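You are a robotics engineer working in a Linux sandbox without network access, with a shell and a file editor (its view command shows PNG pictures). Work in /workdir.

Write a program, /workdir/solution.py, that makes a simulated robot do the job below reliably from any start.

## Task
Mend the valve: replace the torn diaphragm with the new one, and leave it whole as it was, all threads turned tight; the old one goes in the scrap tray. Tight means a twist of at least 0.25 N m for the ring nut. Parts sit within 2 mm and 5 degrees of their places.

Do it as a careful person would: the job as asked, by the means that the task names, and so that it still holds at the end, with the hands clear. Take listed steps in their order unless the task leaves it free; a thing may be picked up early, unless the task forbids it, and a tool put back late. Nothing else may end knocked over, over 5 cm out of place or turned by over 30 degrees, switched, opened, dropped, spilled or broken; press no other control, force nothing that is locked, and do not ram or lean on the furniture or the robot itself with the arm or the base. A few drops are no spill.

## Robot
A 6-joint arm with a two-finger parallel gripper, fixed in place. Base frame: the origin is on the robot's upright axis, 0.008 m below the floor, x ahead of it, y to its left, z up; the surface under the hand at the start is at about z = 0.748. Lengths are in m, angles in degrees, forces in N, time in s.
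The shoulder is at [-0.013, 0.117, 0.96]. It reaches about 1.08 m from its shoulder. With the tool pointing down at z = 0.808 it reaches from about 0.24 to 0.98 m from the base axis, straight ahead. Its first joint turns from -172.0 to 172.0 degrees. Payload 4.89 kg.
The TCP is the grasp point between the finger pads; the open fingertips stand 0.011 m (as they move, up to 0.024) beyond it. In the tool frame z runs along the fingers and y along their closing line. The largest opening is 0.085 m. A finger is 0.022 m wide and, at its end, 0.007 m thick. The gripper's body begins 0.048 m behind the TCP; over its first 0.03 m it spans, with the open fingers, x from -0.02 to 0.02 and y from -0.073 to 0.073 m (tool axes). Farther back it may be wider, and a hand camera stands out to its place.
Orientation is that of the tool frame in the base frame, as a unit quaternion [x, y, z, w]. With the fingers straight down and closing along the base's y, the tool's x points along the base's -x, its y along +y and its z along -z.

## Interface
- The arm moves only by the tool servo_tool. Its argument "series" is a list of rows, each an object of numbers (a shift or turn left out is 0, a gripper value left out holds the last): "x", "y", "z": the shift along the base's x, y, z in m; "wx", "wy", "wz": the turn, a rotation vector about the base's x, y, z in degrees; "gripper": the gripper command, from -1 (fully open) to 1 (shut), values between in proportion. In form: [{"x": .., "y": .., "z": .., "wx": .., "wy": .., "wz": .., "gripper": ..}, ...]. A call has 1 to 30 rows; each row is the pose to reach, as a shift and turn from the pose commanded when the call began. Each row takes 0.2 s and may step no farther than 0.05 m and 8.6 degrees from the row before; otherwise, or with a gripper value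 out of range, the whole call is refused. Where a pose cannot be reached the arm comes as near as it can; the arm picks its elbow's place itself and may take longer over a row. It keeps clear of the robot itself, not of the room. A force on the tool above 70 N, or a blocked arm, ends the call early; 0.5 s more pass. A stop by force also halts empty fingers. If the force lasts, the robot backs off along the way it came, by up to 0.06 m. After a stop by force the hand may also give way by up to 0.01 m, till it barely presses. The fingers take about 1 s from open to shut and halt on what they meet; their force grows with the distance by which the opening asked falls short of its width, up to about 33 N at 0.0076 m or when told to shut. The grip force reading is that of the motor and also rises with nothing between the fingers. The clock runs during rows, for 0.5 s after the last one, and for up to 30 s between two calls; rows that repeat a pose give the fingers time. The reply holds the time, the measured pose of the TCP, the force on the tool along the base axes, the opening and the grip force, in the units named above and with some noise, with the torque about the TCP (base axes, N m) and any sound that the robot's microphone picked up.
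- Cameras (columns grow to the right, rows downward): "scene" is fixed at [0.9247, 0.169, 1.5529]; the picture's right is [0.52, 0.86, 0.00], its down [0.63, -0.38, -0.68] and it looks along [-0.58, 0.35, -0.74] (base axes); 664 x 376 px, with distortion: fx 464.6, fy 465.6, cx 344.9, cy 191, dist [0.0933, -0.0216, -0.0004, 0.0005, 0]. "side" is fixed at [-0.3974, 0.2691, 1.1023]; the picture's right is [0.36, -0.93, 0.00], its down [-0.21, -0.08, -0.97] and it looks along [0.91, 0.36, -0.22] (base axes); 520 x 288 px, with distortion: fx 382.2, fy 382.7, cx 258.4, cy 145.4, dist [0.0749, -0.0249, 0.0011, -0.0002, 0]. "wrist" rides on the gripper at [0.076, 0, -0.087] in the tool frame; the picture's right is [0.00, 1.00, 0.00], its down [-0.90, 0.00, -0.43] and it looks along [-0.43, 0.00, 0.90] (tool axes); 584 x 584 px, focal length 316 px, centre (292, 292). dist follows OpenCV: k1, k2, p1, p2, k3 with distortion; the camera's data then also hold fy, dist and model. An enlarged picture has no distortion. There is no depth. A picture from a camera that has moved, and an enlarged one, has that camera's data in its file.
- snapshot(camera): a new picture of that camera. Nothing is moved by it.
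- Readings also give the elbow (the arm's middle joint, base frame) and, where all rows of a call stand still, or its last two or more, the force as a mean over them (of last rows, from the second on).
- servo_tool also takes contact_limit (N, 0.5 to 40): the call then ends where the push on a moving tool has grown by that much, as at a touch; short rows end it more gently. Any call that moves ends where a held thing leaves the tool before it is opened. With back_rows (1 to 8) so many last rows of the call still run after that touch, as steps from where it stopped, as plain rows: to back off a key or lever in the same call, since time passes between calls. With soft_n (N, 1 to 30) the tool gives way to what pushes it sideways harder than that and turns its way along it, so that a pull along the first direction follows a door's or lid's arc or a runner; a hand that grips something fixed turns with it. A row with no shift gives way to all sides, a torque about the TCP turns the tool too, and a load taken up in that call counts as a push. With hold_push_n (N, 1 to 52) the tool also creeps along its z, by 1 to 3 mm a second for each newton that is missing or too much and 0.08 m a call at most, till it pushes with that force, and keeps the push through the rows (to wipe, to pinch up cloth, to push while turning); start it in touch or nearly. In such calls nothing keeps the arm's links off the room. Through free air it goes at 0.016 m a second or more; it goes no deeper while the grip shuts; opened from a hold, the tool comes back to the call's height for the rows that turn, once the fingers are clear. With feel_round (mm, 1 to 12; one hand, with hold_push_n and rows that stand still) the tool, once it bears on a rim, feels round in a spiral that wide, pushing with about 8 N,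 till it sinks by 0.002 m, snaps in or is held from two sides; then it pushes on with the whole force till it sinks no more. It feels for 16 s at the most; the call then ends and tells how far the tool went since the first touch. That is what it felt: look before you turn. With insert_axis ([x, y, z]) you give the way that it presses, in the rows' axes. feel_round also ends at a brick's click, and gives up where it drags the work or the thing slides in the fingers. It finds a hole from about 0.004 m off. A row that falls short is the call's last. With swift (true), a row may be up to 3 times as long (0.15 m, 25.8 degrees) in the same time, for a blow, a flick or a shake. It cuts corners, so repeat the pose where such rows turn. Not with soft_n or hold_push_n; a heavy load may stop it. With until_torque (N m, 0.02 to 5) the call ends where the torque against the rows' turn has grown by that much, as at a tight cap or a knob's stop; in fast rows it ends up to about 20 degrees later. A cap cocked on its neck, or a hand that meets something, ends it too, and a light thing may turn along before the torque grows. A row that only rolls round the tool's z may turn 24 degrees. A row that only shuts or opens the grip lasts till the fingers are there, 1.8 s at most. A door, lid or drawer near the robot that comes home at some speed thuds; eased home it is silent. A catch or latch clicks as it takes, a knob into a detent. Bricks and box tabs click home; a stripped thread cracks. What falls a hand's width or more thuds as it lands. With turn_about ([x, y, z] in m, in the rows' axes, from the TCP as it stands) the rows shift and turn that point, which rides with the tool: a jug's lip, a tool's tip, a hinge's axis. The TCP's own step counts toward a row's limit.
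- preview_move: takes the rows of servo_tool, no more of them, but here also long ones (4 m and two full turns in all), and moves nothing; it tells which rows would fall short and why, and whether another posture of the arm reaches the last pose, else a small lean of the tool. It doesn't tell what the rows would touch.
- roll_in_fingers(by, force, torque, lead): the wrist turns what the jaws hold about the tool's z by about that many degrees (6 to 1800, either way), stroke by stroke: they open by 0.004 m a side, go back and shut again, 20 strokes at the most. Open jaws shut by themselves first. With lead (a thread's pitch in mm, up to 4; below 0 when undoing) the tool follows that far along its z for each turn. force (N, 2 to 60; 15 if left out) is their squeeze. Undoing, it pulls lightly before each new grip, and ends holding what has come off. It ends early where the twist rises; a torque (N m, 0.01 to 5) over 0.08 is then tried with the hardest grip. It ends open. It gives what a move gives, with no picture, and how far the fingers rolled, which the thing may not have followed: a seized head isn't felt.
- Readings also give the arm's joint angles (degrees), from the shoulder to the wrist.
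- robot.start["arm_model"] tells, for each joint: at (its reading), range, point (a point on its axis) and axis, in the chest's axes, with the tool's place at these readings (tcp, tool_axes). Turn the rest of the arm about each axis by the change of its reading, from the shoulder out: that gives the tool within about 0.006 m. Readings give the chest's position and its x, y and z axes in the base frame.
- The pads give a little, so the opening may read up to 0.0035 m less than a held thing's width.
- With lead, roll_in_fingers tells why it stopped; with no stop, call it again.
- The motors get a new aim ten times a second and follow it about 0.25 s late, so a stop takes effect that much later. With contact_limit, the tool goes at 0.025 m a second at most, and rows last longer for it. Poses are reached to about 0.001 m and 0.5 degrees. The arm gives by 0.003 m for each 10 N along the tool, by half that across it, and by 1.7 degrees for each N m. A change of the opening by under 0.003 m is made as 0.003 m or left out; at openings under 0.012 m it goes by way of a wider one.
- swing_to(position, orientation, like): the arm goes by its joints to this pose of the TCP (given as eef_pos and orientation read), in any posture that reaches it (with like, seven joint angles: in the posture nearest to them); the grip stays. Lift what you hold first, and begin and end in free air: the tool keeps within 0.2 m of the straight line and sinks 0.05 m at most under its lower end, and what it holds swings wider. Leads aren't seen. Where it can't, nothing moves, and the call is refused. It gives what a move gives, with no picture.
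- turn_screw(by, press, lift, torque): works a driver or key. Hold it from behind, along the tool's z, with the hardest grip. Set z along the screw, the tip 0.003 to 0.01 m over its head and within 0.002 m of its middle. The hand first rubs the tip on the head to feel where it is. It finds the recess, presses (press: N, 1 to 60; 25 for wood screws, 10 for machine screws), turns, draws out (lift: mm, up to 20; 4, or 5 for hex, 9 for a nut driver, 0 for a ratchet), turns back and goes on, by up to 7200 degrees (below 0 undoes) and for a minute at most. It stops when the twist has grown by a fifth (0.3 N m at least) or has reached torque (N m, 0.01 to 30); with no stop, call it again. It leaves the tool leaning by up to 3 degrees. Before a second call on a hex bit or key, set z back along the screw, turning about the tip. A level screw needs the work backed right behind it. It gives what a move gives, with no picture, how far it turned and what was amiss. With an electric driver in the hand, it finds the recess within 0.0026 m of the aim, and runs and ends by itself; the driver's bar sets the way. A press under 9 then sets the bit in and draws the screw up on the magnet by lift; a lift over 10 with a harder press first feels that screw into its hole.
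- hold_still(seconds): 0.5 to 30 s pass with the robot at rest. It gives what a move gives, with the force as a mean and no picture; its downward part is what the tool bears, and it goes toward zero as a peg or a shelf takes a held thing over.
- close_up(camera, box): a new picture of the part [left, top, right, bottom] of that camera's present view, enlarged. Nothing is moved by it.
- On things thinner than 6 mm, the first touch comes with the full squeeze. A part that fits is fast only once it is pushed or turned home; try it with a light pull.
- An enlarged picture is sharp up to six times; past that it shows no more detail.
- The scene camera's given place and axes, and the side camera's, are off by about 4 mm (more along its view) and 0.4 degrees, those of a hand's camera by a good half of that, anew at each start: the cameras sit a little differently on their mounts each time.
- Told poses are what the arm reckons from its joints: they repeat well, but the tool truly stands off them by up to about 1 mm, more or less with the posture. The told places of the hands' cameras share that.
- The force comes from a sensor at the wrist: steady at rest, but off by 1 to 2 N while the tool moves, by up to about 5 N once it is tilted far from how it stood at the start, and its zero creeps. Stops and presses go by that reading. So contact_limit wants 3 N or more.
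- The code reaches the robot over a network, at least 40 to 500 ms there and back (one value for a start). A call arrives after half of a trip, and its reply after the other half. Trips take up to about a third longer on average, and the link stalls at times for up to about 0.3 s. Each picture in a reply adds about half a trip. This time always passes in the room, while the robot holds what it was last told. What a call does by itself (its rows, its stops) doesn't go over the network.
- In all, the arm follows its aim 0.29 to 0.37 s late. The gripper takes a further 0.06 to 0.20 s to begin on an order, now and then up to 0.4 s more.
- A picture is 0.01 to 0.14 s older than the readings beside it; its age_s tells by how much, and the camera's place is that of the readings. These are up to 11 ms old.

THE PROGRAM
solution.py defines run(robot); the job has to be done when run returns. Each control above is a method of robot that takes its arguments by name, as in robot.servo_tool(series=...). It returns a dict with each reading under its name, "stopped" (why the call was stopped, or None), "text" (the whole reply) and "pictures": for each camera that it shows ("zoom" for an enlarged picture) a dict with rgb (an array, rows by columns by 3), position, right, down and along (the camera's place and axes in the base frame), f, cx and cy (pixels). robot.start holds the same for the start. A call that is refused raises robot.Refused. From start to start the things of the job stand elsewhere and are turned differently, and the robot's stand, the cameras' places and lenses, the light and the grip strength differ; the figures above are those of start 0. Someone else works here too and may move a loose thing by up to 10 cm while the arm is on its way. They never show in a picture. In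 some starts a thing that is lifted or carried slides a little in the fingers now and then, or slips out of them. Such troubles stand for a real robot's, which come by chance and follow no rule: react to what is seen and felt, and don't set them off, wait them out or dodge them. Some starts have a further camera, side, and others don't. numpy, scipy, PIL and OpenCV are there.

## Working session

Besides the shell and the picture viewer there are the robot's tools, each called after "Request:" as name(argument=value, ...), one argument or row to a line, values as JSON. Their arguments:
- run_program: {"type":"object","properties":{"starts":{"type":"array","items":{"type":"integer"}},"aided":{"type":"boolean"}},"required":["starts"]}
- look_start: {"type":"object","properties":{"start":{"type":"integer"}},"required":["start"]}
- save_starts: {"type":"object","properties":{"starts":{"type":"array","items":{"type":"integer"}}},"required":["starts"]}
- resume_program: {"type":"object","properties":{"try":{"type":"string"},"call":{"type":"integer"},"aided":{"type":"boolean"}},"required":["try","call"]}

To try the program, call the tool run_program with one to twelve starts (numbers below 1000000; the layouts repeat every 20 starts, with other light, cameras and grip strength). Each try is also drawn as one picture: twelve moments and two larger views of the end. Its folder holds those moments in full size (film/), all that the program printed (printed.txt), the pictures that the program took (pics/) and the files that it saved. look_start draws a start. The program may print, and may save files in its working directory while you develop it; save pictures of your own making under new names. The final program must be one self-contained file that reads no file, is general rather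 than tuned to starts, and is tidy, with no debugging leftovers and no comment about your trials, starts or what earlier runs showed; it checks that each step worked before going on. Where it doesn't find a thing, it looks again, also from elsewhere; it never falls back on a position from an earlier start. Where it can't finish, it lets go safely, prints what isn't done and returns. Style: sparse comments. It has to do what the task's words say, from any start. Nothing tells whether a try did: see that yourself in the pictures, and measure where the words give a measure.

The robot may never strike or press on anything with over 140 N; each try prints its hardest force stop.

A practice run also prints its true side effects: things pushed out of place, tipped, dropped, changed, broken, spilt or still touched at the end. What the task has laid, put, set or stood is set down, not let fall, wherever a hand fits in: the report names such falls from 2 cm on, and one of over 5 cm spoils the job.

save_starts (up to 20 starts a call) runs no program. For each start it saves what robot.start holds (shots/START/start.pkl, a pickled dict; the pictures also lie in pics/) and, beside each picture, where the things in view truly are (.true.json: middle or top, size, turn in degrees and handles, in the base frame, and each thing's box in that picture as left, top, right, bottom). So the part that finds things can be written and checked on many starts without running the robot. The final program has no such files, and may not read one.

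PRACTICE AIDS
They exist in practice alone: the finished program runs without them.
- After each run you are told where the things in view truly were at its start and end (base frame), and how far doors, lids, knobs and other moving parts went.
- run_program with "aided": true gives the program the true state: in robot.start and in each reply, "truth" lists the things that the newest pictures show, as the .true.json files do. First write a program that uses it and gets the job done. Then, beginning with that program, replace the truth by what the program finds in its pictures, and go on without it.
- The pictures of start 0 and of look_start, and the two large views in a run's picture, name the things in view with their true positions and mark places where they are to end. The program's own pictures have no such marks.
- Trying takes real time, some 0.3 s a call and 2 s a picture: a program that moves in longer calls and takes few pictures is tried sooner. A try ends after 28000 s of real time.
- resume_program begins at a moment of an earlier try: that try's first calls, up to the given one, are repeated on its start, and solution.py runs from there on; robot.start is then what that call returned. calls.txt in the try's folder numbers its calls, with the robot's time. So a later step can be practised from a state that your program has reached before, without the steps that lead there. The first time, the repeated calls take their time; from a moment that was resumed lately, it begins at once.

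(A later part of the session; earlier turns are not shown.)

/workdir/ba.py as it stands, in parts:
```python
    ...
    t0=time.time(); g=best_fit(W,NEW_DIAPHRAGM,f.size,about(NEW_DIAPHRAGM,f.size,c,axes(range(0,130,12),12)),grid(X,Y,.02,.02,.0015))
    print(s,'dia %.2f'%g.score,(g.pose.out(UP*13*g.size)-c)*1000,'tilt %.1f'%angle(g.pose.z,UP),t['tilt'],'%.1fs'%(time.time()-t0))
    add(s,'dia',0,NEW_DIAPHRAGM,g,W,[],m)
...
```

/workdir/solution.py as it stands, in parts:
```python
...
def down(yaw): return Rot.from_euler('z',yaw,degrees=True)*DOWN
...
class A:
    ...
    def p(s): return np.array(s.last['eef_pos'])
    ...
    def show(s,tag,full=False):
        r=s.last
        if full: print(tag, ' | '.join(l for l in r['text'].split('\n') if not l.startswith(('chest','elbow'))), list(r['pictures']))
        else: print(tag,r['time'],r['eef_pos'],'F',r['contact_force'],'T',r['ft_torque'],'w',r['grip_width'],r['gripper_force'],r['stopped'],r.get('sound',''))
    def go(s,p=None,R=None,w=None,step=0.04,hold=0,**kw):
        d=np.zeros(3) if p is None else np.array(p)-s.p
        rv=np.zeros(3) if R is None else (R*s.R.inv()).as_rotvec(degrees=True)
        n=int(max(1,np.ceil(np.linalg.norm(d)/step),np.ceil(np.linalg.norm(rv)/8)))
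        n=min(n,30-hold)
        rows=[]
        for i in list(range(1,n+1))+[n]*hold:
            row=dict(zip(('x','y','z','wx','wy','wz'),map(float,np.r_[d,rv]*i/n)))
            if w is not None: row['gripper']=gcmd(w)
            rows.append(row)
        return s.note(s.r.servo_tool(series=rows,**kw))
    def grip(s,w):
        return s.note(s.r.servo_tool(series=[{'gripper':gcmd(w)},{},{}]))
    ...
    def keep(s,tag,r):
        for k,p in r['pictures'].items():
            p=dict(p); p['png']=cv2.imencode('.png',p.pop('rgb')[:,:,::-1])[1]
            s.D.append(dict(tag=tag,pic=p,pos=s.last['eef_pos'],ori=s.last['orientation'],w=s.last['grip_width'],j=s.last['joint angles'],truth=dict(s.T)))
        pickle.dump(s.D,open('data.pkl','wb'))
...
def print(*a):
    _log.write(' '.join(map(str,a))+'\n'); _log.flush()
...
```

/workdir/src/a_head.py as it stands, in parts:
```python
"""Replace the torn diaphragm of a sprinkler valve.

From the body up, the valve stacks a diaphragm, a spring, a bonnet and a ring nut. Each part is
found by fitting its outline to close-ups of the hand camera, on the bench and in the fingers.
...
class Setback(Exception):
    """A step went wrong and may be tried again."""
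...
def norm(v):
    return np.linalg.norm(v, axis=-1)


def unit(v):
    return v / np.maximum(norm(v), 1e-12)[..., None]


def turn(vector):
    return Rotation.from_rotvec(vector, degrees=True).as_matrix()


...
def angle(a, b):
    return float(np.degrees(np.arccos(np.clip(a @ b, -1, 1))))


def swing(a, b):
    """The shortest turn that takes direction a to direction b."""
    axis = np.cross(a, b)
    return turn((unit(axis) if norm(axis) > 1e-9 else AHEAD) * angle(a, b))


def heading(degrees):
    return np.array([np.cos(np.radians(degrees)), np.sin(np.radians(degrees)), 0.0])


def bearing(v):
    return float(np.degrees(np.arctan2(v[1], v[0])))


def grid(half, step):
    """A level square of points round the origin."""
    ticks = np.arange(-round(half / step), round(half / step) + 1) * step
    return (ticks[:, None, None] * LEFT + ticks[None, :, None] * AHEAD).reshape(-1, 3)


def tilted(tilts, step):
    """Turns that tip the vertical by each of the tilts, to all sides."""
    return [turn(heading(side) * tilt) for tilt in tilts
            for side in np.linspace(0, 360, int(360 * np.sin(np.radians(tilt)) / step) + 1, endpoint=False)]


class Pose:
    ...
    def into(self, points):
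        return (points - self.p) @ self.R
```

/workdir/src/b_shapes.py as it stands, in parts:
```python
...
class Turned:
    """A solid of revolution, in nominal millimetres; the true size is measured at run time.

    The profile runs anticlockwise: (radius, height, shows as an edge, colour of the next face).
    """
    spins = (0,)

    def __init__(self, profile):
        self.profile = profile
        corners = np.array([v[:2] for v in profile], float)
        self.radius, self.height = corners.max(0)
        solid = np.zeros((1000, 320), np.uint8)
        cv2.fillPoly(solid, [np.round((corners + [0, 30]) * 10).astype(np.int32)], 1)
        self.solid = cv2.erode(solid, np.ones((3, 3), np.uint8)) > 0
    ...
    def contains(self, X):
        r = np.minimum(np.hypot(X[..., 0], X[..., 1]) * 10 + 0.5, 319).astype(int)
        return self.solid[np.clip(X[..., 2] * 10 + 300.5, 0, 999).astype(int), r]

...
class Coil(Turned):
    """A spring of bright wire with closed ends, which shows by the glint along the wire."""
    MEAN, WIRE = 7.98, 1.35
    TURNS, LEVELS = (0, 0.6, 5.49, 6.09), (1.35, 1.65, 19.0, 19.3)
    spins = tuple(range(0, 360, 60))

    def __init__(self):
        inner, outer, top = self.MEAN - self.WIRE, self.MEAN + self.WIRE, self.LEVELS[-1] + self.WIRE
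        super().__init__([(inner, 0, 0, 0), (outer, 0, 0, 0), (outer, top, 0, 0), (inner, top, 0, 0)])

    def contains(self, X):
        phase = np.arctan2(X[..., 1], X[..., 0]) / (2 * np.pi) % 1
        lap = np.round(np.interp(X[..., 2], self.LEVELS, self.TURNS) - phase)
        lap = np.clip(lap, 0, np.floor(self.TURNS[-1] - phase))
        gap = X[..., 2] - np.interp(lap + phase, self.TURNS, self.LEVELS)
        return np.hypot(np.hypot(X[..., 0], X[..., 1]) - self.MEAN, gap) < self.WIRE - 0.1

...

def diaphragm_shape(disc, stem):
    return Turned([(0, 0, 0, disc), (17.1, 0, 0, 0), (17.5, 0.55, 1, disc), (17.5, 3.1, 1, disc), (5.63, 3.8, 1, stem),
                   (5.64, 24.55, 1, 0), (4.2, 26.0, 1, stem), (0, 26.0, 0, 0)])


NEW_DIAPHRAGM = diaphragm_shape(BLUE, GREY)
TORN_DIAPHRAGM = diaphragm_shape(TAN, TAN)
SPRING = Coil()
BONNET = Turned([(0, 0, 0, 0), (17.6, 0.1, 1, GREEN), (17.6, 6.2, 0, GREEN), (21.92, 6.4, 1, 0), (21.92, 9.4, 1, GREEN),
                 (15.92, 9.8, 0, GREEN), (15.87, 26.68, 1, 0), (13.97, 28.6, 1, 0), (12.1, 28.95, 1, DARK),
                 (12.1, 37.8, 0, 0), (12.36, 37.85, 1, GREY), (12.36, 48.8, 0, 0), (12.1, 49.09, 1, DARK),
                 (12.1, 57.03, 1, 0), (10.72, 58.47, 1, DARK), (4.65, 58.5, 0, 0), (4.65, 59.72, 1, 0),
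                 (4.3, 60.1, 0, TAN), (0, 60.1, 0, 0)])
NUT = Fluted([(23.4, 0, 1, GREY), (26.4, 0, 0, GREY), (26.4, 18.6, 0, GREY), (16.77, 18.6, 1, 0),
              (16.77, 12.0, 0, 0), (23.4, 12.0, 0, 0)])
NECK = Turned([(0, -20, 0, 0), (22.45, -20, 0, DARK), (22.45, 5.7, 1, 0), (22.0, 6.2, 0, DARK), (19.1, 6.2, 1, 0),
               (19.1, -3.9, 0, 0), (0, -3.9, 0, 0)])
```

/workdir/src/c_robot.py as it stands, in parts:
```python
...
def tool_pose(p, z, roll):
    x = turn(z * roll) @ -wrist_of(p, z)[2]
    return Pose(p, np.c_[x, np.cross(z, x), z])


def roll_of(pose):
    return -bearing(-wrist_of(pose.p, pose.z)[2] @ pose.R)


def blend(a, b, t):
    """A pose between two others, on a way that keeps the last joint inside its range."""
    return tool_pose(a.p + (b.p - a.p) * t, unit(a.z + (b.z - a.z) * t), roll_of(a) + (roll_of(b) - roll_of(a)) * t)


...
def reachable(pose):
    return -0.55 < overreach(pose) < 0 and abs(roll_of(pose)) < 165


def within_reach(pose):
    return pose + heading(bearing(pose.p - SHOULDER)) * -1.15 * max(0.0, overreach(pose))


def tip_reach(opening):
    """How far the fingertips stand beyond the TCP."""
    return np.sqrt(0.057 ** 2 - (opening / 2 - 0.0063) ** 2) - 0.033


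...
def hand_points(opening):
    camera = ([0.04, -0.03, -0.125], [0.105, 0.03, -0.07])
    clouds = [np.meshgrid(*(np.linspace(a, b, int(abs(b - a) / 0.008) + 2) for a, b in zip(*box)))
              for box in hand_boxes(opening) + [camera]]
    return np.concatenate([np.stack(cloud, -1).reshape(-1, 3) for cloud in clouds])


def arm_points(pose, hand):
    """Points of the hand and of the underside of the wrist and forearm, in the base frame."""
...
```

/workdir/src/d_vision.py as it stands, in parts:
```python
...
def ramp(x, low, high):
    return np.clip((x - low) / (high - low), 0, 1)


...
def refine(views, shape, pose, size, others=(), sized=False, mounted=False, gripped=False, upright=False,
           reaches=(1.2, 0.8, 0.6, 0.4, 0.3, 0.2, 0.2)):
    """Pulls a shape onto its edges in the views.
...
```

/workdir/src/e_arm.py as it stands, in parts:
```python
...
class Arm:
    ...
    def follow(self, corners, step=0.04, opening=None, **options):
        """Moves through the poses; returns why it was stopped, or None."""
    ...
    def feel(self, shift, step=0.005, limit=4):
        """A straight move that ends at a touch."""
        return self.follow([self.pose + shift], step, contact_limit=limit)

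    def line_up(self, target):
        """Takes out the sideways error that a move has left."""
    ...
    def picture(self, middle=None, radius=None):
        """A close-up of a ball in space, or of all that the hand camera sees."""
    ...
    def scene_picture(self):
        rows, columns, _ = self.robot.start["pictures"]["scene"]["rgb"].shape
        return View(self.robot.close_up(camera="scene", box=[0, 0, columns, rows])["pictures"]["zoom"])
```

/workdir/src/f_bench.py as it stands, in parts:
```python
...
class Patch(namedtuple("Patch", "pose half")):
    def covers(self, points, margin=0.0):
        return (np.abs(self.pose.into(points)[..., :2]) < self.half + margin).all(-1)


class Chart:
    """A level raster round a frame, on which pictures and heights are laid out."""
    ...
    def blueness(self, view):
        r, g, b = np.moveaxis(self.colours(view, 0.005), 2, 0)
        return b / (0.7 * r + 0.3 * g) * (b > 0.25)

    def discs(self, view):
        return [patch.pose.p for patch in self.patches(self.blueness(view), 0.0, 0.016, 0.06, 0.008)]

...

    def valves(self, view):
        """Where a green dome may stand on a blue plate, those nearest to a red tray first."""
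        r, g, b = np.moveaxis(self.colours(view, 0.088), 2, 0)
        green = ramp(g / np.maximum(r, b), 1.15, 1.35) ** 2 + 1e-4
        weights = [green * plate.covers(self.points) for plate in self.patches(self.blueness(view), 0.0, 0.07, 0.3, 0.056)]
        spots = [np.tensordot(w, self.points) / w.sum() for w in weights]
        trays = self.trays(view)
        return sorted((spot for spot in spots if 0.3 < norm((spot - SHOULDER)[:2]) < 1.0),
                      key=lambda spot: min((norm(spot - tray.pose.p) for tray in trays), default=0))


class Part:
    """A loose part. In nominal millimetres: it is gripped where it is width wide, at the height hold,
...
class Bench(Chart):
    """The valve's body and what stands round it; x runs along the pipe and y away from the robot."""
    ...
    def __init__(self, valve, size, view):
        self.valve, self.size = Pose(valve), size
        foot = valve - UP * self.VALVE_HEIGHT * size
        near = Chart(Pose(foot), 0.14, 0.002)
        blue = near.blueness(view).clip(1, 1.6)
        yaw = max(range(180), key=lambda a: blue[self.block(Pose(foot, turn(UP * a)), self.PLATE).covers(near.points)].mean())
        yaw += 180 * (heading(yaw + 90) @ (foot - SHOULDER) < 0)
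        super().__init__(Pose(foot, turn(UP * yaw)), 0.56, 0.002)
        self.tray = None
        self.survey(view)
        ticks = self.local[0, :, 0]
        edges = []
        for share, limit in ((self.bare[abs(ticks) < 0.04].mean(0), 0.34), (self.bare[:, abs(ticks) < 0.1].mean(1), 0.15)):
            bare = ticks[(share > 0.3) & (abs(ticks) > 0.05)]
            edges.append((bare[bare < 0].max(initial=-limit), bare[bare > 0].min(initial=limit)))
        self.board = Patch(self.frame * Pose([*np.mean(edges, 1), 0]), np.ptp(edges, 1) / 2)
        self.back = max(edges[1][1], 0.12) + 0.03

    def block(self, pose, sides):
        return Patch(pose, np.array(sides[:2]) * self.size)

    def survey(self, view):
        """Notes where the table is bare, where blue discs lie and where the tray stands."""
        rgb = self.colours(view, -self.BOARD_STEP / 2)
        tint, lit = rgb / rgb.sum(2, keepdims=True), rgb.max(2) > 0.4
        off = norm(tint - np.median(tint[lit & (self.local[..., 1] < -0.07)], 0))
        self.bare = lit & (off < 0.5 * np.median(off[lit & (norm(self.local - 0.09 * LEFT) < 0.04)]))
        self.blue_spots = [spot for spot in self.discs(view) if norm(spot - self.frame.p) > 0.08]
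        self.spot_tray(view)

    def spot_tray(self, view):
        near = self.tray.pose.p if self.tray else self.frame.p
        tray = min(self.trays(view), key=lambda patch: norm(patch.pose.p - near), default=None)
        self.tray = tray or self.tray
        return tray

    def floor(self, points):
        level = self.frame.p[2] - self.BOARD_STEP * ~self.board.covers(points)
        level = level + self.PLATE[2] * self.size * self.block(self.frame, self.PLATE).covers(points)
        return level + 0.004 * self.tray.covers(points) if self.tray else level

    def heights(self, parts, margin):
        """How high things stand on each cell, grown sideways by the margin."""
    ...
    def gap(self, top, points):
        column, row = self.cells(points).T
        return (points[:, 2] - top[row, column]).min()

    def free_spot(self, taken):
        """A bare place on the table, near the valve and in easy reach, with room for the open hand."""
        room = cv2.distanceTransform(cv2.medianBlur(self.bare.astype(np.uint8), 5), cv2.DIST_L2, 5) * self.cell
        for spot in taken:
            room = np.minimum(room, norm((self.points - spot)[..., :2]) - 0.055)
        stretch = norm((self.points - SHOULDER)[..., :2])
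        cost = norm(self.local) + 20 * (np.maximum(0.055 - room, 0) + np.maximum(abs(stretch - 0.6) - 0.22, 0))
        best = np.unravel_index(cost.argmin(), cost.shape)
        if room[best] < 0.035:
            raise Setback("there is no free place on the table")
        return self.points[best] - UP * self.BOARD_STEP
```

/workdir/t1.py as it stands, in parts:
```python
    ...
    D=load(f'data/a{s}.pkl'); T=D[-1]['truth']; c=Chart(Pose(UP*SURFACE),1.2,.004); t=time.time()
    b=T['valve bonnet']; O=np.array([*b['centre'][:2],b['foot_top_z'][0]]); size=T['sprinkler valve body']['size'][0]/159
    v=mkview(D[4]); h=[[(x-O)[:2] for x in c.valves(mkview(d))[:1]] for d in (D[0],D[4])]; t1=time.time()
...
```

View /workdir/tmp/m.png

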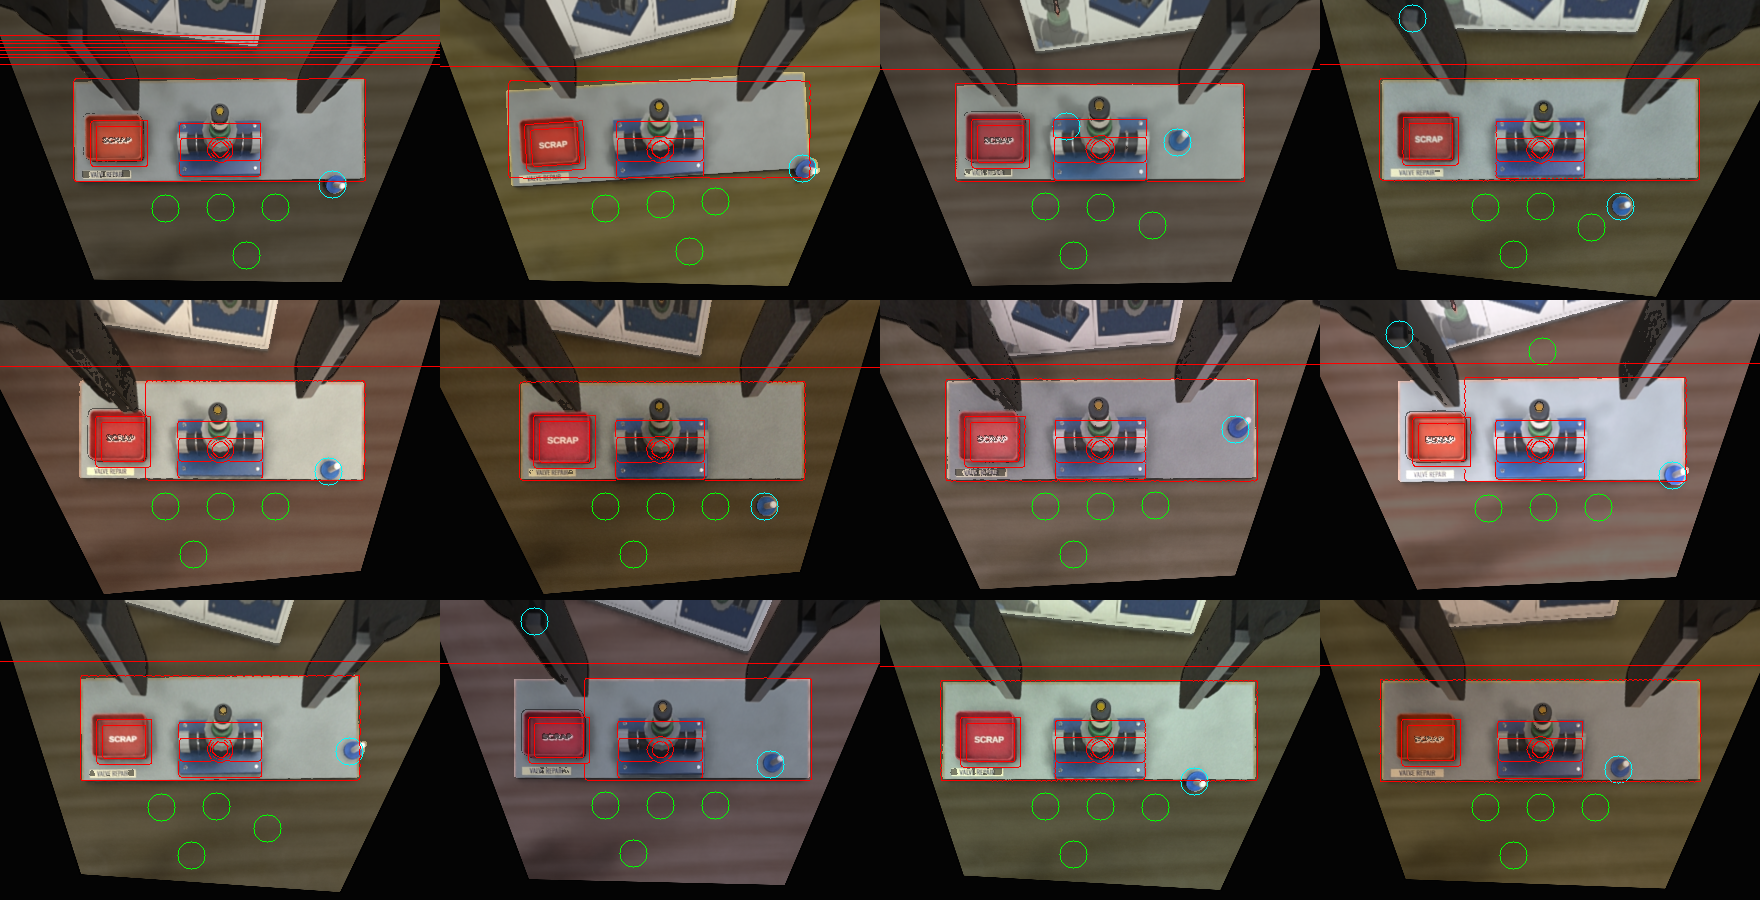

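```bash
cd /workdir && python - <<'E'
s=open('src/f_bench.py').read()
s=s.replace('''        blue = near.blueness(view).clip(1, 1.6)
''','''        blue = near.blueness(view)
        blue = ramp(blue / np.median(blue), 1.1, 1.3)
''')
s=s.replace('''        self.bare = lit & (off < 0.5 * np.median(off[lit & (norm(self.local - 0.09 * LEFT) < 0.04)]))
        self.blue_spots = [spot for spot in self.discs(view) if norm(spot - self.frame.p) > 0.08]
''','''        bare = lit & (off < 0.5 * np.median(off[lit & (norm(self.local - 0.09 * LEFT) < 0.04)]))
        self.bare = cv2.medianBlur(bare.astype(np.uint8), 7)
        self.blue_spots = [spot for spot in self.discs(view) if not self.block(self.frame, self.PLATE).covers(spot)]
''')
s=s.replace('cv2.distanceTransform(cv2.medianBlur(self.bare.astype(np.uint8), 5), ','cv2.distanceTransform(self.bare * (self.local[..., 1] < 0), ')
s=s.replace('def valves(self, view):','def valves(self, view, hand):').replace('nearest to a red tray first','nearest to a red tray and the hand first')
s=s.replace('key=lambda spot: min((norm(spot - tray.pose.p) for tray in trays), default=0))','key=lambda spot: norm(spot - hand) + 2 * min((norm(spot - t.pose.p) for t in trays), default=0))')
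open('src/f_bench.py','w').write(s)
E
cat > src/g_job.py <<'E'
# ---------------------------------------------------------------- the job

class Repair:
    CALIBRATION = ((0.2, 0, 30), (0.09, 0, 120), (0.09, 20, 60), (0.065, 0, 0), (0.08, -20, 0), (0.08, 20, 0),
                   (0.08, 0, -80))
    PITCH, TWIST = 2.3, 0.45

    def __init__(self, robot):
        self.arm = Arm(robot)
        self.bench = self.size = self.held = self.in_hand = None
        self.nut = Part("ring nut", NUT, 54.9, 12.0, 7.0, -2.35, 17.0, (0, 14, 90, 166, 180))
        self.bonnet = Part("bonnet", BONNET, 24.2, 46.0, 10.0, 0.0, 22.0, (0, 16, 102))
        self.spring = Part("spring", SPRING, 18.9, 15.0, 6.0, -0.5, 22.0, (0, 90))
        self.torn = Part("torn diaphragm", TORN_DIAPHRAGM, 11.2, 18.5, 6.0, -4.0, 6.2, (0, 22, 119))
        self.new = Part("new diaphragm", NEW_DIAPHRAGM, 11.2, 18.5, 6.0, -4.0, 6.2, (0, 22, 119))
        self.parts = [self.nut, self.bonnet, self.spring, self.torn, self.new]

    # ---- where things are

    def middle(self, part, pose=None):
        return (pose or part.pose).out(UP * part.shape.height * self.size / 2)

    def seat(self, part):
        return self.bench.valve + UP * part.seat * self.size

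    def on_valve(self, part):
        return norm((self.middle(part) - self.bench.valve.p)[:2]) < 0.03 and self.middle(part)[2] > self.bench.valve.p[2]

    def seated(self, part):
        return norm(self.middle(part) - self.middle(part, self.seat(part))) < 0.0016 and angle(part.pose.z, UP) < 3.5

    def lying(self, but=None):
        return [part for part in self.parts if part.pose and part not in (but, self.held)]

    def screens(self, part, spot):
        """The shapes that may hide some of a part at this spot."""
        shapes = [(NECK, self.bench.valve)] + [(other.shape, other.pose) for other in self.lying(part)]
        return [(shape, pose) for shape, pose in shapes if norm(pose.p - spot) < 0.09]

    def resting(self, part, spot, R):
        """The pose of a part with its middle over the spot and its lowest point level with it."""
        lowest = (part.shape.hull @ R[2]).min() * self.size
        return Pose(spot - np.r_[self.middle(part, Pose([0, 0, 0], R))[:2], lowest], R)

    # ---- getting about

    def outline(self, opening):
        points = hand_points(opening)
        return np.r_[points, self.in_hand.out(self.held.shape.hull * self.size)] if self.held else points

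    def check_grip(self):
        part = self.held
        if part:
            part.pose = self.arm.pose * self.in_hand
            if not -0.005 < self.arm.opening - part.width * self.size < 0.003:
                self.held = None
                raise Setback(f"the {part.name} is not in the fingers")

    def travel(self, target, opening=None):
        """Goes to a pose, over whatever stands in the way."""
        start, corners = self.arm.pose, [target]
        if self.bench:
            top = self.bench.heights(self.lying(), 0.014)
            hand = np.r_[self.outline(self.arm.opening), hand_points(opening or self.arm.opening)]
            path = [blend(start, target, t) for t in np.linspace(0, 1, 30)]
            lacks = [(pose.p[2], 0.012 - self.bench.gap(top, arm_points(pose, hand))) for pose in path]
            cruise = max((z + lack for z, lack in lacks if lack > 0), default=0)
        else:
            cruise = target.p[2]
        corners[:0] = [within_reach(pose + UP * (cruise - pose.p[2])) for pose in (start, target)
                       if cruise > pose.p[2] + 0.003]
        stopped = self.arm.follow(corners, 0.025 if self.held else 0.04, opening)
        self.check_grip()
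        if norm(self.arm.pose.p - target.p) > 0.008:
            raise Setback(f"the arm did not get through ({stopped})")

    def look_at(self, spot, radius, distance=0.08, lean=0, roll=0, unlike=None):
        """A close-up from the nearest pose to the one asked that is in reach and has a free view."""
        top, hand = self.bench.heights(self.lying(), 0.008), hand_points(WIDE)
        wanted = turn(heading(bearing(spot - SHOULDER) - 90) * lean) @ -UP
        choices = sorted(((angle(z, wanted) + abs(r - roll) / 5 + 500 * extra, z, r, extra) for z in LEANS
                          for r in range(-160, 161, 20) for extra in (0, 0.04, 0.08)), key=lambda choice: choice[0])
        for _, z, r, extra in choices:
            pose = tool_pose(spot - z * (distance + extra), z, r)
            ray = unit(pose.out(self.arm.lens.camera.p) - spot)
            if (reachable(pose) and angle(ray, UP) < 65 and not (unlike and angle(ray, unit(unlike.camera.p - spot)) < 22)
                    and self.bench.gap(top, np.r_[arm_points(pose, hand), spot + np.outer(np.r_[0.06:0.16:0.01], ray)]) > 0.01):
                self.travel(pose, WIDE)
                return self.arm.picture(spot, radius)
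        return None

    def overview(self, spot):
        """A picture of the bench from above the spot, with the camera on the robot's side."""
        pose = within_reach(tool_pose(np.r_[spot[:2], SURFACE + 0.3], -UP, 0))
        if self.bench:
            roll = (bearing(-pose.R[:, 0]) - bearing(self.bench.frame.R[:, 1]) + 180) % 360 - 180
            pose = tool_pose(pose.p, -UP, roll)
        self.travel(pose, None if self.held else WIDE)
        return self.arm.picture()

    def survey(self):
        self.bench.survey(self.overview(self.bench.frame.out(-0.05 * LEFT)))

    # ---- finding things

    def find_valve(self):
        chart, home = Chart(Pose(UP * SURFACE), 1.2, 0.004), self.arm.pose.p
        for side in (None, 0, 35, -35, 70, -70):
            if side is None:
                view = self.arm.scene_picture()
            else:
                view = self.overview(SHOULDER + 0.6 * heading(bearing(home - SHOULDER) + side))
            for hint in chart.valves(view, home)[:2]:
                wide = self.overview(hint - 0.04 * heading(bearing(hint - SHOULDER)))
                if any(self.calibrate(spot, wide) for spot in chart.valves(wide, hint)[:1]):
                    return
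        raise Setback("the valve was not found")

    def calibrate(self, spot, wide):
        """Measures the valve's place and size, and the hand camera's mount, from views round the bonnet."""
        view = self.arm.picture(spot + UP * 0.09, 0.075)
        fit = max((best_fit([view], BONNET, size, [Pose(spot + UP * Bench.VALVE_HEIGHT * size)], grid(0.04, 0.0015),
                            upright=True) for size in np.arange(0.00088, 0.0013, 0.00006)), key=lambda f: f.score)
        if fit.score < 0.3:
            return False
        self.size, self.bonnet.pose = fit.size, Pose(fit.pose.p)
        self.bench = Bench(fit.pose.p, fit.size, wide)
        views, rows, sums = [], [np.c_[np.zeros((3, 3)), 0.1 * np.eye(3), np.zeros(3)]], [np.zeros(3)]
        for step in (None,) + self.CALIBRATION:
            if step:
                view = self.look_at(self.middle(self.bonnet), 0.05, *step)
                if not view:
                    continue
                poses = [self.bonnet.pose + UP * rise for rise in (-0.012, 0, 0.012)]
                fit = best_fit([view], BONNET, self.size, poses, grid(0.014, 0.001), [(NUT, self.nut.pose)], upright=True)
            if fit.score > 0.3:
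                views.append(view)
                rows.append(np.c_[np.eye(3), -view.told.R, (view.camera.p - fit.pose.p) / fit.size])
                sums.append(view.told.p)
            if len(views) > 1:
                x = np.linalg.lstsq(np.concatenate(rows), np.concatenate(sums), rcond=None)[0]
                self.bonnet.pose, self.arm.mount, self.size = Pose(x[:3]), Pose(x[3:6]), x[6]
            elif step:
                return False
            self.nut.pose = self.bonnet.pose + UP * self.nut.seat * self.size
        for view in views:
            view.camera = view.told * self.arm.mount
        fit = Fit(self.bonnet.pose, self.size, 0.0)
        for _ in range(2):
            fit = refine(views[1:], BONNET, fit.pose, fit.size, [(NUT, self.nut.pose)], sized=True, mounted=True)
        if fit.score < 0.45 or len(views) < 5:
            return False
        self.size, self.bonnet.pose, self.arm.mount = fit.size, fit.pose, views[1].told.inv() * views[1].camera
        self.bench = Bench(fit.pose.p, fit.size, self.overview(self.bench.frame.out(-0.05 * LEFT)))
        return True

    def examine(self, part, poses, spread):
        """Looks for the part round these poses, and confirms it from a second side."""
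        shape, spot = part.shape, self.middle(part, poses[0])
        radius = np.hypot(shape.radius, shape.height / 2) * self.size + 0.005
        first = self.look_at(spot, radius + spread, 0.07 + spread, roll=60)
        if not first:
            return False
        poses = [pose * Pose([0, 0, 0], turn(UP * spin)) for pose in poses for spin in shape.spins]
        fit = best_fit([first], shape, self.size, poses, grid(spread, 0.001 + spread / 50), self.screens(part, spot))
        spot = self.middle(part, fit.pose)
        second = fit.score > shape.enough and self.look_at(spot, radius + 0.005, 0.04 + radius, unlike=first)
        if not second:
            return False
        depths = np.outer(np.arange(-0.015, 0.015, 0.0007), unit(spot - first.camera.p))
        poses = [fit.pose * Pose([0, 0, 0], turn(UP * spin)) for spin in shape.spins]
        fit = best_fit([first, second], shape, self.size, poses, depths, self.screens(part, spot))
        if fit.score > shape.enough:
            part.pose = fit.pose
        return fit.score > shape.enough

    def guesses(self, part):
        """Where to look for a part: where it was last, on the valve, at blue spots, and all over the bench."""
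        def lies_at(spot):
            spot = np.r_[spot[:2], self.bench.floor(spot)]
            return [self.resting(part, spot, R) for R in tilted(part.rests, 15)]

        bench, last = self.bench, self.middle(part) if part.pose else self.bench.frame.p
        if part.pose:
            yield [part.pose], 0.012
            if norm((last - bench.valve.p)[:2]) < 0.05:
                middles = [self.middle(part, self.seat(part)) + UP * rise for rise in (0, 0.008, 0.02)]
                yield [Pose(p, R) * Pose(-self.middle(part, Pose([0, 0, 0]))) for p in middles
                       for R in tilted((0, 15, 30, 45), 15)], 0.012
        if part is self.new:
            self.survey()
            for spot in sorted(bench.blue_spots, key=lambda spot: norm(spot - last)):
                if bench.frame.into(spot)[1] < bench.back + 0.02:
                    yield lies_at(spot), 0.03
        tiles = last + grid(0.54, 0.09) @ bench.frame.R.T
        for spot in tiles[np.argsort(norm(tiles - last))]:
            x, y, _ = bench.frame.into(spot)
            if abs(x) < 0.48 and -0.33 < y < bench.back + 0.04:
                yield lies_at(spot), 0.05

    def locate(self, part):
        if not any(self.examine(part, poses, spread) for poses, spread in self.guesses(part)):
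            raise Setback(f"the {part.name} was not found")

    # ---- handling

    def plan_grasp(self, part):
        """The tool pose that takes the part most nearly along its axis, and the opening to come with."""
        top, axis = self.bench.heights(self.lying(part), 0.002), part.pose.z
        width, hold = part.width * self.size, part.pose.out(UP * part.hold * self.size)
        depth = part.depth * self.size
        if part is self.nut:
            # The palm has to clear the bonnet when the nut is right down.
            depth = min(depth, 0.043 + tip_reach(width) - (BONNET.height - part.seat - part.hold) * self.size)
        choices = []
        for z in [-UP if angle(axis, UP) < 2 else -axis] * (angle(axis, UP) < 48) + LEANS:
            skew = angle(z, -axis)
            if skew < 2:
                turns = [tool_pose(hold, z, roll).R for roll in range(-150, 151, 15)]
            else:
                turns = [np.c_[np.cross(y, z), y, z] for y in np.outer([1, -1], unit(np.cross(z, axis)))]
            for R in turns:
                for aside, spare in ((0, 0.02), (0, 0.008), (0.006, 0.012), (-0.006, 0.012)):
                    pose = Pose(hold + R @ [aside, 0, depth - tip_reach(width)], R)
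                    choices.append((max(skew, 2) + abs(roll_of(pose)) / 20 + 1500 * abs(aside) - 400 * spare, pose, spare))
        for _, pose, spare in sorted(choices, key=lambda choice: choice[0]):
            opening = min(WIDE, width + spare)
            hand = np.r_[hand_points(opening), hand_points(width + 0.004)]
            way = [pose + pose.z * -back for back in (0, 0.015, 0.03)]
            if all(reachable(at) and self.bench.gap(top, arm_points(at, hand)) > 0.0005
                   and not part.shape.contains(part.pose.into(at.out(hand)) / self.size).any() for at in way):
                return pose, opening
        raise Setback(f"the fingers cannot get at the {part.name}")

    def reach_for(self, part):
        """Brings the open fingers round a part that has just been located."""
        grasp, opening = self.plan_grasp(part)
        self.travel(grasp + grasp.z * -0.035, opening)
        self.arm.line_up(grasp)
        if self.arm.feel(grasp.z * ((grasp.p - self.arm.pose.p) @ grasp.z), limit=6):
            raise Setback(f"the fingers met something on their way to the {part.name}")

    def pick(self, part):
        self.reach_for(part)
        on_valve, self.in_hand = self.on_valve(part), self.arm.pose.inv() * part.pose
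        if part is self.nut and on_valve:
            self.unscrew()
        self.arm.grip(0)
        self.held = part
        self.check_grip()
        rise = self.bench.valve.p[2] + (part.entry + 6) * self.size - part.pose.p[2] if on_valve else 0
        stopped = self.arm.feel(UP * max(rise, 0.012), limit=20)
        self.check_grip()
        if stopped:
            self.release()
            raise Setback(f"the {part.name} does not come free")

    def look_in_hand(self):
        """Measures how the part sits in the fingers."""
        part = self.held
        shape, spot = part.shape, self.middle(part)
        view = self.arm.picture(spot, np.hypot(shape.radius, shape.height / 2) * self.size + 0.012)
        tool, pivot = self.arm.pose, Pose(self.in_hand.out(UP * part.hold * self.size))
        poses = [tool * pivot * Pose([0, 0, 0], turn(LEFT * tilt)) * pivot.inv() * self.in_hand * Pose([0, 0, 0], turn(UP * spin))
                 for tilt in range(-24, 25, 6) for spin in shape.spins]
        shifts = grid(0.01, 0.001)[:, [0, 2, 1]] @ tool.R.T
        screens = self.screens(part, spot)
        kept = refine([view], shape, part.pose, self.size, screens, gripped=True, reaches=(0.6, 0.4, 0.3, 0.2, 0.2))
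        slid = best_fit([view], shape, self.size, poses, shifts, screens, gripped=True)
        fit = slid if slid.score > kept.score + 0.03 else kept
        if fit.score < 0.8 * shape.enough:
            return False
        part.pose, self.in_hand = fit.pose, tool.inv() * fit.pose
        return True

    def release(self):
        part, self.held = self.held, None
        self.arm.grip(self.arm.opening + 0.014)
        self.arm.follow([self.arm.pose + self.arm.pose.z * -0.03], 0.01)
        if angle(part.pose.z, UP) < 30 and not self.on_valve(part):
            spot = self.middle(part)
            part.pose = self.resting(part, np.r_[spot[:2], self.bench.floor(spot)], swing(part.pose.z, UP) @ part.pose.R)

    def plan_setting(self, spot):
        """The tool pose that stands the held part on the spot, as nearly upright as the hand allows."""
        part = self.held
        top, hand = self.bench.heights(self.lying(), 0.004), hand_points(min(WIDE, self.arm.opening + 0.014))
        upright = swing(part.pose.z, UP) @ self.arm.pose.R
        lean, choices = angle(upright[:, 2], -UP), []
        for limit in range(50, 0, -10):
            eased = turn(unit(np.cross(upright[:, 2], -UP)) * max(0, lean - limit)) @ upright
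            for spin in range(0, 360, 10):
                pose = self.resting(part, spot, turn(UP * spin) @ eased @ self.in_hand.R) * self.in_hand.inv()
                choices.append((abs(roll_of(pose)) / 20 - limit, pose))
        for _, pose in sorted(choices, key=lambda choice: choice[0]):
            if reachable(pose + UP * 0.03) and self.bench.gap(top, arm_points(pose, hand)) > 0.002:
                return pose
        raise Setback(f"there is no way to set the {part.name} down")

    def set_down(self, spot):
        part = self.held
        self.travel(self.plan_setting(spot) + UP * 0.025)
        self.look_in_hand()
        target = self.plan_setting(spot)
        self.arm.follow([target + UP * 0.012], 0.01)
        touched = self.arm.feel(UP * -0.025, 0.002)
        self.check_grip()
        if not touched or self.arm.pose.p[2] > target.p[2] + 0.007:
            raise Setback(f"the {part.name} did not touch down where it should")
        self.release()

    def park(self):
        self.set_down(self.bench.free_spot([self.middle(part) for part in self.lying() if not self.on_valve(part)]))

    def make_ready(self, part):
        """Finds the part and, where it lies awkwardly, stands it upright in easy reach."""
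        for _ in range(4):
            self.locate(part)
            if angle(self.plan_grasp(part)[0].z, -part.pose.z) < 3:
                return
            self.pick(part)
            self.park()
        raise Setback(f"the {part.name} does not stand upright")

    def lower_in(self, part, slack):
        """Lowers a part down the valve's axis, and lets go if it bears within slack of its seat."""
        def aim(level):
            return Pose(self.bench.valve.p + UP * level, swing(part.pose.z, UP) @ part.pose.R) * self.in_hand.inv()

        if not self.held:
            self.make_ready(part)
            self.pick(part)
        clear = (BONNET.height if part is self.nut else part.entry) * self.size + 0.016
        self.travel(tool_pose(aim(clear).p, -UP, 0))
        for nudge in (0 * UP, 0 * UP, AHEAD, -AHEAD, LEFT, -LEFT):
            if not self.look_in_hand() or angle(self.in_hand.z, -UP) > 12:
                break
            target = aim(part.entry * self.size + 0.004) + 0.0012 * nudge
            self.arm.follow([aim(clear)])
            if not self.arm.feel(target.p - self.arm.pose.p):
                self.arm.line_up(target)
                self.arm.feel(UP * ((part.seat - part.entry) * self.size - 0.01), 0.002)
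            self.check_grip()
            if part.pose.p[2] - self.seat(part).p[2] < slack:
                return self.release()
            self.arm.feel(UP * (aim(clear).p[2] - self.arm.pose.p[2]), limit=20)
            self.check_grip()
        raise Setback(f"the {part.name} does not go in")

    # ---- the steps

    def unscrew(self):
        for _ in range(3):
            self.arm.roll(by=-1800, force=30, torque=1.5, lead=-1000 * self.PITCH * self.size)
            if self.arm.opening < self.nut.width * self.size + 0.003:
                return
        raise Setback("the ring nut does not come off")

    def take_off(self, part):
        self.locate(part)
        if self.on_valve(part):
            self.pick(part)
            self.park()

    def scrapped(self):
        self.locate(self.torn)
        tray = self.bench.spot_tray(self.arm.picture()) if not self.on_valve(self.torn) else None
        return tray and tray.covers(self.middle(self.torn), -0.018) and self.torn.pose.p[2] < tray.pose.p[2]

    def scrap(self):
        for _ in range(3):
            if self.scrapped():
                return
            self.pick(self.torn)
            self.set_down(self.find_tray().pose.p - UP * 0.014)
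        raise Setback("the torn diaphragm is not in the tray")

    def find_tray(self):
        for side in (0, -0.2, 0.2, 0):
            if self.bench.tray:
                known = self.bench.tray.pose.p
                self.travel(within_reach(tool_pose(known + UP * 0.09 + 0.03 * heading(bearing(known - SHOULDER)), -UP, 0)))
                tray = self.bench.spot_tray(self.arm.picture())
                if tray and norm(tray.pose.p - known) < 0.025:
                    return tray
            self.bench.spot_tray(self.overview(self.bench.frame.out(AHEAD * side)))
        raise Setback("the scrap tray was not found")

    def put_in(self, part):
        self.lower_in(part, 0.003)
        part.pose = Pose(self.seat(part).p, part.pose.R)
        self.locate(part)
        if not self.seated(part):
            raise Setback(f"the {part.name} is not on its seat")

    def screw_on(self):
        nut = self.nut
        self.lower_in(nut, 11 * self.size)
        for _ in range(2):
            self.locate(nut)
            self.reach_for(nut)
            self.arm.roll(by=1800, force=20, torque=self.TWIST, lead=1000 * self.PITCH * self.size)
        self.locate(nut)

    def let_go(self):
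        """Sets down what is held and draws the open hand back."""
        if self.held:
            self.survey()
            self.park()
        self.arm.grip(self.arm.opening + 0.014)
        self.arm.follow([within_reach(self.arm.pose + self.arm.pose.z * -0.04)], 0.01)

    def steps(self):
        return [("find the valve", self.find_valve),
                ("find the new diaphragm", lambda: self.make_ready(self.new)),
                ("take off the ring nut", lambda: self.take_off(self.nut)),
                ("take off the bonnet", lambda: self.take_off(self.bonnet)),
                ("take out the spring", lambda: self.take_off(self.spring)),
                ("put the torn diaphragm in the scrap tray", self.scrap),
                ("put in the new diaphragm", lambda: self.put_in(self.new)),
                ("put in the spring", lambda: self.put_in(self.spring)),
                ("put on the bonnet", lambda: self.put_in(self.bonnet)),
                ("screw the ring nut tight", self.screw_on),
                ("take the hand clear", self.survey)]

    def attempt(self, step, tries):
        """Runs a step until it works; returns the last trouble if it never does."""
        trouble = None
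        for _ in range(tries):
            try:
                if trouble:
                    self.let_go()
                return step()
            except (Setback, self.arm.robot.Refused) as error:
                trouble = error
        return trouble


def run(robot):
    repair = Repair(robot)
    steps = repair.steps()
    for done, (_, step) in enumerate(steps):
        trouble = repair.attempt(step, 3)
        if trouble:
            repair.attempt(repair.let_go, 2)
            print(f"Stopped: {trouble}. Not done: {'; '.join(name for name, _ in steps[done:])}.")
            return
    print("The valve is mended and the torn diaphragm is in the scrap tray.")
E
sed -i 's/^    spins = (0,)$/    spins, enough = (0,), 0.45/; s/^    spins = tuple(range(0, 360, 60))/    spins, enough = tuple(range(0, 360, 60)), 0.36/' src/b_shapes.py
cat > src/z_dev.py <<'E'


# ================= development logging
import time as _time, pickle as _pickle, traceback as _tb
np.set_printoptions(precision=2, suppress=True, linewidth=220)
_log = open('log.txt', 'a'); _S = dict(n=0, depth=0, T={}, t0=_time.time(), rep=None, k=0, t=0)
def L(*a):
    _log.write('%5.0f %4.0f ' % (_S['t'], _time.time() - _S['t0']) + ' ' * _S['depth'] + ' '.join(map(str, a)) + '\n'); _log.flush()
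_NAMES = {id(NUT): 'ring nut', id(BONNET): 'valve bonnet', id(SPRING): 'valve spring', id(TORN_DIAPHRAGM): 'torn diaphragm', id(NEW_DIAPHRAGM): 'diaphragm'}
class _Proxy:
    def __init__(s, r): s._r = r; s.start = r.start; s.Refused = r.Refused
    def __getattr__(s, name):
        def f(**k):
            r = getattr(s._r, name)(**k); _S['n'] += 1
            for t in r.get('truth') or []:
                if 'centre' in t: _S['T'][t['name']] = dict(t, n=_S['n'])
            if 'eef_pos' in r:
                _S['t'] = r['time']
                L('.', _S['n'], name[:5], len(k.get('series', [])), {a: round(b, 2) for a, b in k.items() if isinstance(b, (int, float))} or '', np.round(r['eef_pos'], 4).tolist(), 'j6', r['joint angles'][-1], 'F', r['contact_force'], 'Tz', r['ft_torque'][2], 'w', r['grip_width'], r['gripper_force'], r['stopped'] or '', r.get('sound') or '')
                if name != 'servo_tool' or r['stopped']: L('..', ' | '.join(l for l in r['text'].split('\n') if not l.startswith(('chest', 'elbow', 'time', 'eef', 'orien', 'contact_f', 'ft_', 'grip', 'joint'))))
            return r
        return f
def _wrap(cls, name):
    g = getattr(cls, name)
    def f(self, *a, **k):
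        L('>', name, *[x.name for x in a if isinstance(x, Part)]); _S['depth'] += 1
        try: return g(self, *a, **k)
        except Exception as e:
            if not getattr(e, 'seen', 0): L('!!', name, repr(e)); print('!', int(_S['t']), str(e)[:90]); e.seen = 1
            raise
        finally: _S['depth'] -= 1
    setattr(cls, name, f)
for _n in 'find_valve calibrate locate examine plan_grasp reach_for pick look_in_hand release set_down make_ready lower_in unscrew take_off scrap find_tray put_in screw_on let_go survey tighten'.split():
    if hasattr(Repair, _n): _wrap(Repair, _n)
def _report(tag, views, shape, fit, others):
    _S['k'] += 1; rep = _S['rep']; mid = fit.pose.out(UP * shape.height * fit.size / 2); name = _NAMES[id(shape)]; t = _S['T'].get(name)
    L('*', _S['k'], tag, name, len(views), 'score %.2f' % fit.score, 'at', (fit.pose.p - rep.bench.valve.p) * 1000 if rep.bench else '', 'tilt %.1f' % angle(fit.pose.z, UP), 'size %.3f' % (fit.size * 1000),
      *(('err', (mid - t['centre']) * 1000, t['tilt'], 'old' * (t['n'] != _S['n'])) if t else ()))
    v = views[-1]; im = np.clip(v.rgb * 140 + .5, 0, 255).astype(np.uint8)[:, :, ::-1].copy()
    with open('views.pkl', 'ab') as o:
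        pk = lambda P: (P.p, P.R)
        _pickle.dump(dict(k=_S['k'], tag=tag, name=name, jpg=cv2.imencode('.jpg', im, [1, 96])[1], cam=pk(v.camera), f=v.f, centre=v.centre, tool=pk(v.tool), w=v.opening, pose=pk(fit.pose), size=fit.size, score=fit.score, truth=t, others=[(_NAMES.get(id(a), 'neck'), pk(b)) for a, b in others]), o)
_best = best_fit
def best_fit(views, shape, size, poses, shifts, others=(), **k):
    fit = _best(views, shape, size, poses, shifts, others, **k)
    _report('hand' if k.get('gripped') else 'fit', views, shape, fit, others)
    return fit
_lih = Repair.look_in_hand
def _look(self):
    a = self.in_hand; ok = _lih(self); b = self.in_hand; t = _S['T'].get(_NAMES[id(self.held.shape)])
    L('* in hand', ok, a.p * 1000, np.degrees(a.z[:2]), '->', b.p * 1000, np.degrees(b.z[:2]), *(('err', (self.middle(self.held) - t['centre']) * 1000, t['tilt']) if t else ()))
    return ok
Repair.look_in_hand = _look
_init = Repair.__init__
def _i(self, r): _init(self, r); _S['rep'] = self
Repair.__init__ = _i
_run = run
def run(robot):
    try: _run(_Proxy(robot))
    except Exception: L(_tb.format_exc()); print(_tb.format_exc()[-500:])
    L('end', 'cpu %.0f' % _time.process_time())
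E
cat > build.sh <<'E'
#!/bin/bash
cd /workdir
if [ "$1" = final ]; then cat src/[a-y]_*.py > solution.py; else cat src/[a-z]_*.py $1 > solution.py; fi
python -c "import solution" && wc -l solution.py
E
chmod +x build.sh && ./build.sh
```

```text
1257 solution.py
```

Request:
run_program(
  starts=[0,13,6],
  aided=true,
)

```text
start 0: the program ran to its end; ended at 1406 s after 468 calls; force stops 0; side effects: none; picture: runs/008_start0/film.png
truly, at the start (base frame, m): diaphragm middle [0.659, 0.49, 0.766], turned 24.0 degrees; valve bonnet middle [0.428, 0.557, 0.846], turned 2.0 degrees; ring nut middle [0.428, 0.557, 0.823], turned 2.0 degrees; scrap tray top [0.229, 0.57, 0.762], turned 2.0 degrees; sprinkler valve body middle [0.428, 0.557, 0.79], turned 2.0 degrees; scrap tray middle [0.229, 0.57, 0.767], turned 2.0 degrees; valve repair board middle [0.427, 0.596, 0.753], turned 2.0 degrees
truly, at the end (base frame, m): diaphragm middle [0.659, 0.49, 0.766], turned 24.0 degrees; valve spring middle [0.429, 0.557, 0.826], turned 2.0 degrees; valve bonnet middle [0.54, 0.445, 0.778], turned -8.0 degrees; ring nut middle [0.43, 0.443, 0.758], turned 171.0 degrees; torn diaphragm middle [0.429, 0.557, 0.825], turned 2.0 degrees; scrap tray top [0.229, 0.57, 0.762], turned 2.0 degrees
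truly, parts that move: jar sealer head slides from 0 (shut) to 36 (open) mm: 0.2 at the start, 0.2 to 0.2 on the way, 0.2 at the end
! 623 the spring was not found
! 1006 the spring was not found
! 1400 the spring was not found
Stopped: the spring was not found. Not done: take out the spring; put the torn diaphragm in the scrap tray; put in the new diaphragm; put in the spring; put on the bonnet; screw the ring nut tight; take the hand clear.

start 13: the program ran to its end; ended at 1176 s after 468 calls; force stops 0; side effects: none; picture: runs/008_start13/film.png
truly, at the start (base frame, m): diaphragm middle [0.821, 0.725, 0.755], turned 161.0 degrees; valve bonnet middle [0.555, 0.71, 0.832], turned 5.0 degrees; ring nut middle [0.555, 0.71, 0.808], turned 5.0 degrees; scrap tray top [0.36, 0.714, 0.745], turned 5.0 degrees; canning lid middle [-0.147, 0.768, 0.939], turned 85.0 degrees; jar sealer head middle [-0.216, 0.503, 1.011], slid to 0.0002 (shut 0.0, open 0.034); new plum jam jar middle [-0.147, 0.768, 0.887], turned 85.0 degrees; scrap tray middle [0.36, 0.714, 0.751], turned 5.0 degrees; jar sealer pump middle [-0.253, 0.61, 0.982], slid to -0.0 (shut 0.0, open 0.038); jar sealer middle [-0.229, 0.545, 0.957], turned 95.0 degrees; canning lid middle [-0.155, 0.867, 0.939], turned 85.0 degrees; new apple sauce jar middle [-0.155, 0.867, 0.887], turned 85.0 degrees
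truly, at the end (base frame, m): diaphragm middle [0.566, 0.594, 0.746], turned 161.0 degrees; valve spring middle [0.555, 0.71, 0.811], turned 5.0 degrees; valve bonnet middle [0.668, 0.549, 0.763], turned -5.0 degrees; ring nut middle [0.456, 0.585, 0.742], turned -175.0 degrees; torn diaphragm middle [0.555, 0.71, 0.81], turned 5.0 degrees; scrap tray top [0.36, 0.714, 0.745], turned 5.0 degrees; jar sealer head middle [-0.216, 0.503, 1.011], slid to 0.0002 (shut 0.0, open 0.034); jar sealer middle [-0.229, 0.545, 0.957], turned 95.0 degrees; scrap tray middle [0.36, 0.714, 0.751], turned 5.0 degrees; jar sealer pump middle [-0.253, 0.61, 0.982], slid to -0.0 (shut 0.0, open 0.038)
truly, parts that move: jar sealer head slides from 0 (shut) to 34 (open) mm: 0.2 at the start, 0.2 to 0.2 on the way, 0.2 at the end; jar sealer pump slides from 0 (shut) to 38 (open) mm: -0 at the start, -0 to -0 on the way, -0 at the end
! 545 the spring was not found
! 863 the spring was not found
! 1171 the spring was not found
Stopped: the spring was not found. Not done: take out the spring; put the torn diaphragm in the scrap tray; put in the new diaphragm; put in the spring; put on the bonnet; screw the ring nut tight; take the hand clear.

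start 6: the program ran to its end; ended at 1369 s after 459 calls; force stops 0; side effects: none; picture: runs/008_start6/film.png
truly, at the start (base frame, m): diaphragm middle [0.573, 0.469, 0.745], turned -41.0 degrees; valve bonnet middle [0.395, 0.564, 0.836], turned 6.0 degrees; ring nut middle [0.395, 0.564, 0.811], turned 6.0 degrees; scrap tray top [0.174, 0.56, 0.744], turned 6.0 degrees; sprinkler valve body middle [0.395, 0.564, 0.775], turned 6.0 degrees; valve repair board middle [0.391, 0.603, 0.735], turned 6.0 degrees; scrap tray middle [0.174, 0.56, 0.75], turned 6.0 degrees
truly, at the end (base frame, m): diaphragm middle [0.573, 0.469, 0.745], turned -41.0 degrees; valve spring middle [0.395, 0.564, 0.814], turned 6.0 degrees; valve bonnet middle [0.297, 0.437, 0.763], turned 6.0 degrees; ring nut middle [0.408, 0.449, 0.741], turned 176.0 degrees; torn diaphragm middle [0.395, 0.564, 0.813], turned 6.0 degrees; scrap tray top [0.174, 0.56, 0.744], turned 6.0 degrees; scrap tray middle [0.174, 0.56, 0.75], turned 6.0 degrees; jar sealer head middle [-0.369, 0.331, 1.03], slid to 0.0003 (shut 0.0, open 0.038); jar sealer middle [-0.384, 0.377, 0.969], turned 96.0 degrees; new plum jam jar middle [-0.308, 0.602, 0.887], turned 86.0 degrees; canning lid middle [-0.308, 0.602, 0.942], turned 86.0 degrees
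truly, parts that move: jar sealer head slides from 0 (shut) to 38 (open) mm: 0.3 at the start, 0.3 to 0.3 on the way, 0.3 at the end
! 590 the spring was not found
! 975 the spring was not found
! 1362 the spring was not found
Stopped: the spring was not found. Not done: take out the spring; put the torn diaphragm in the scrap tray; put in the new diaphragm; put in the spring; put on the bonnet; screw the ring nut tight; take the hand clear.
```

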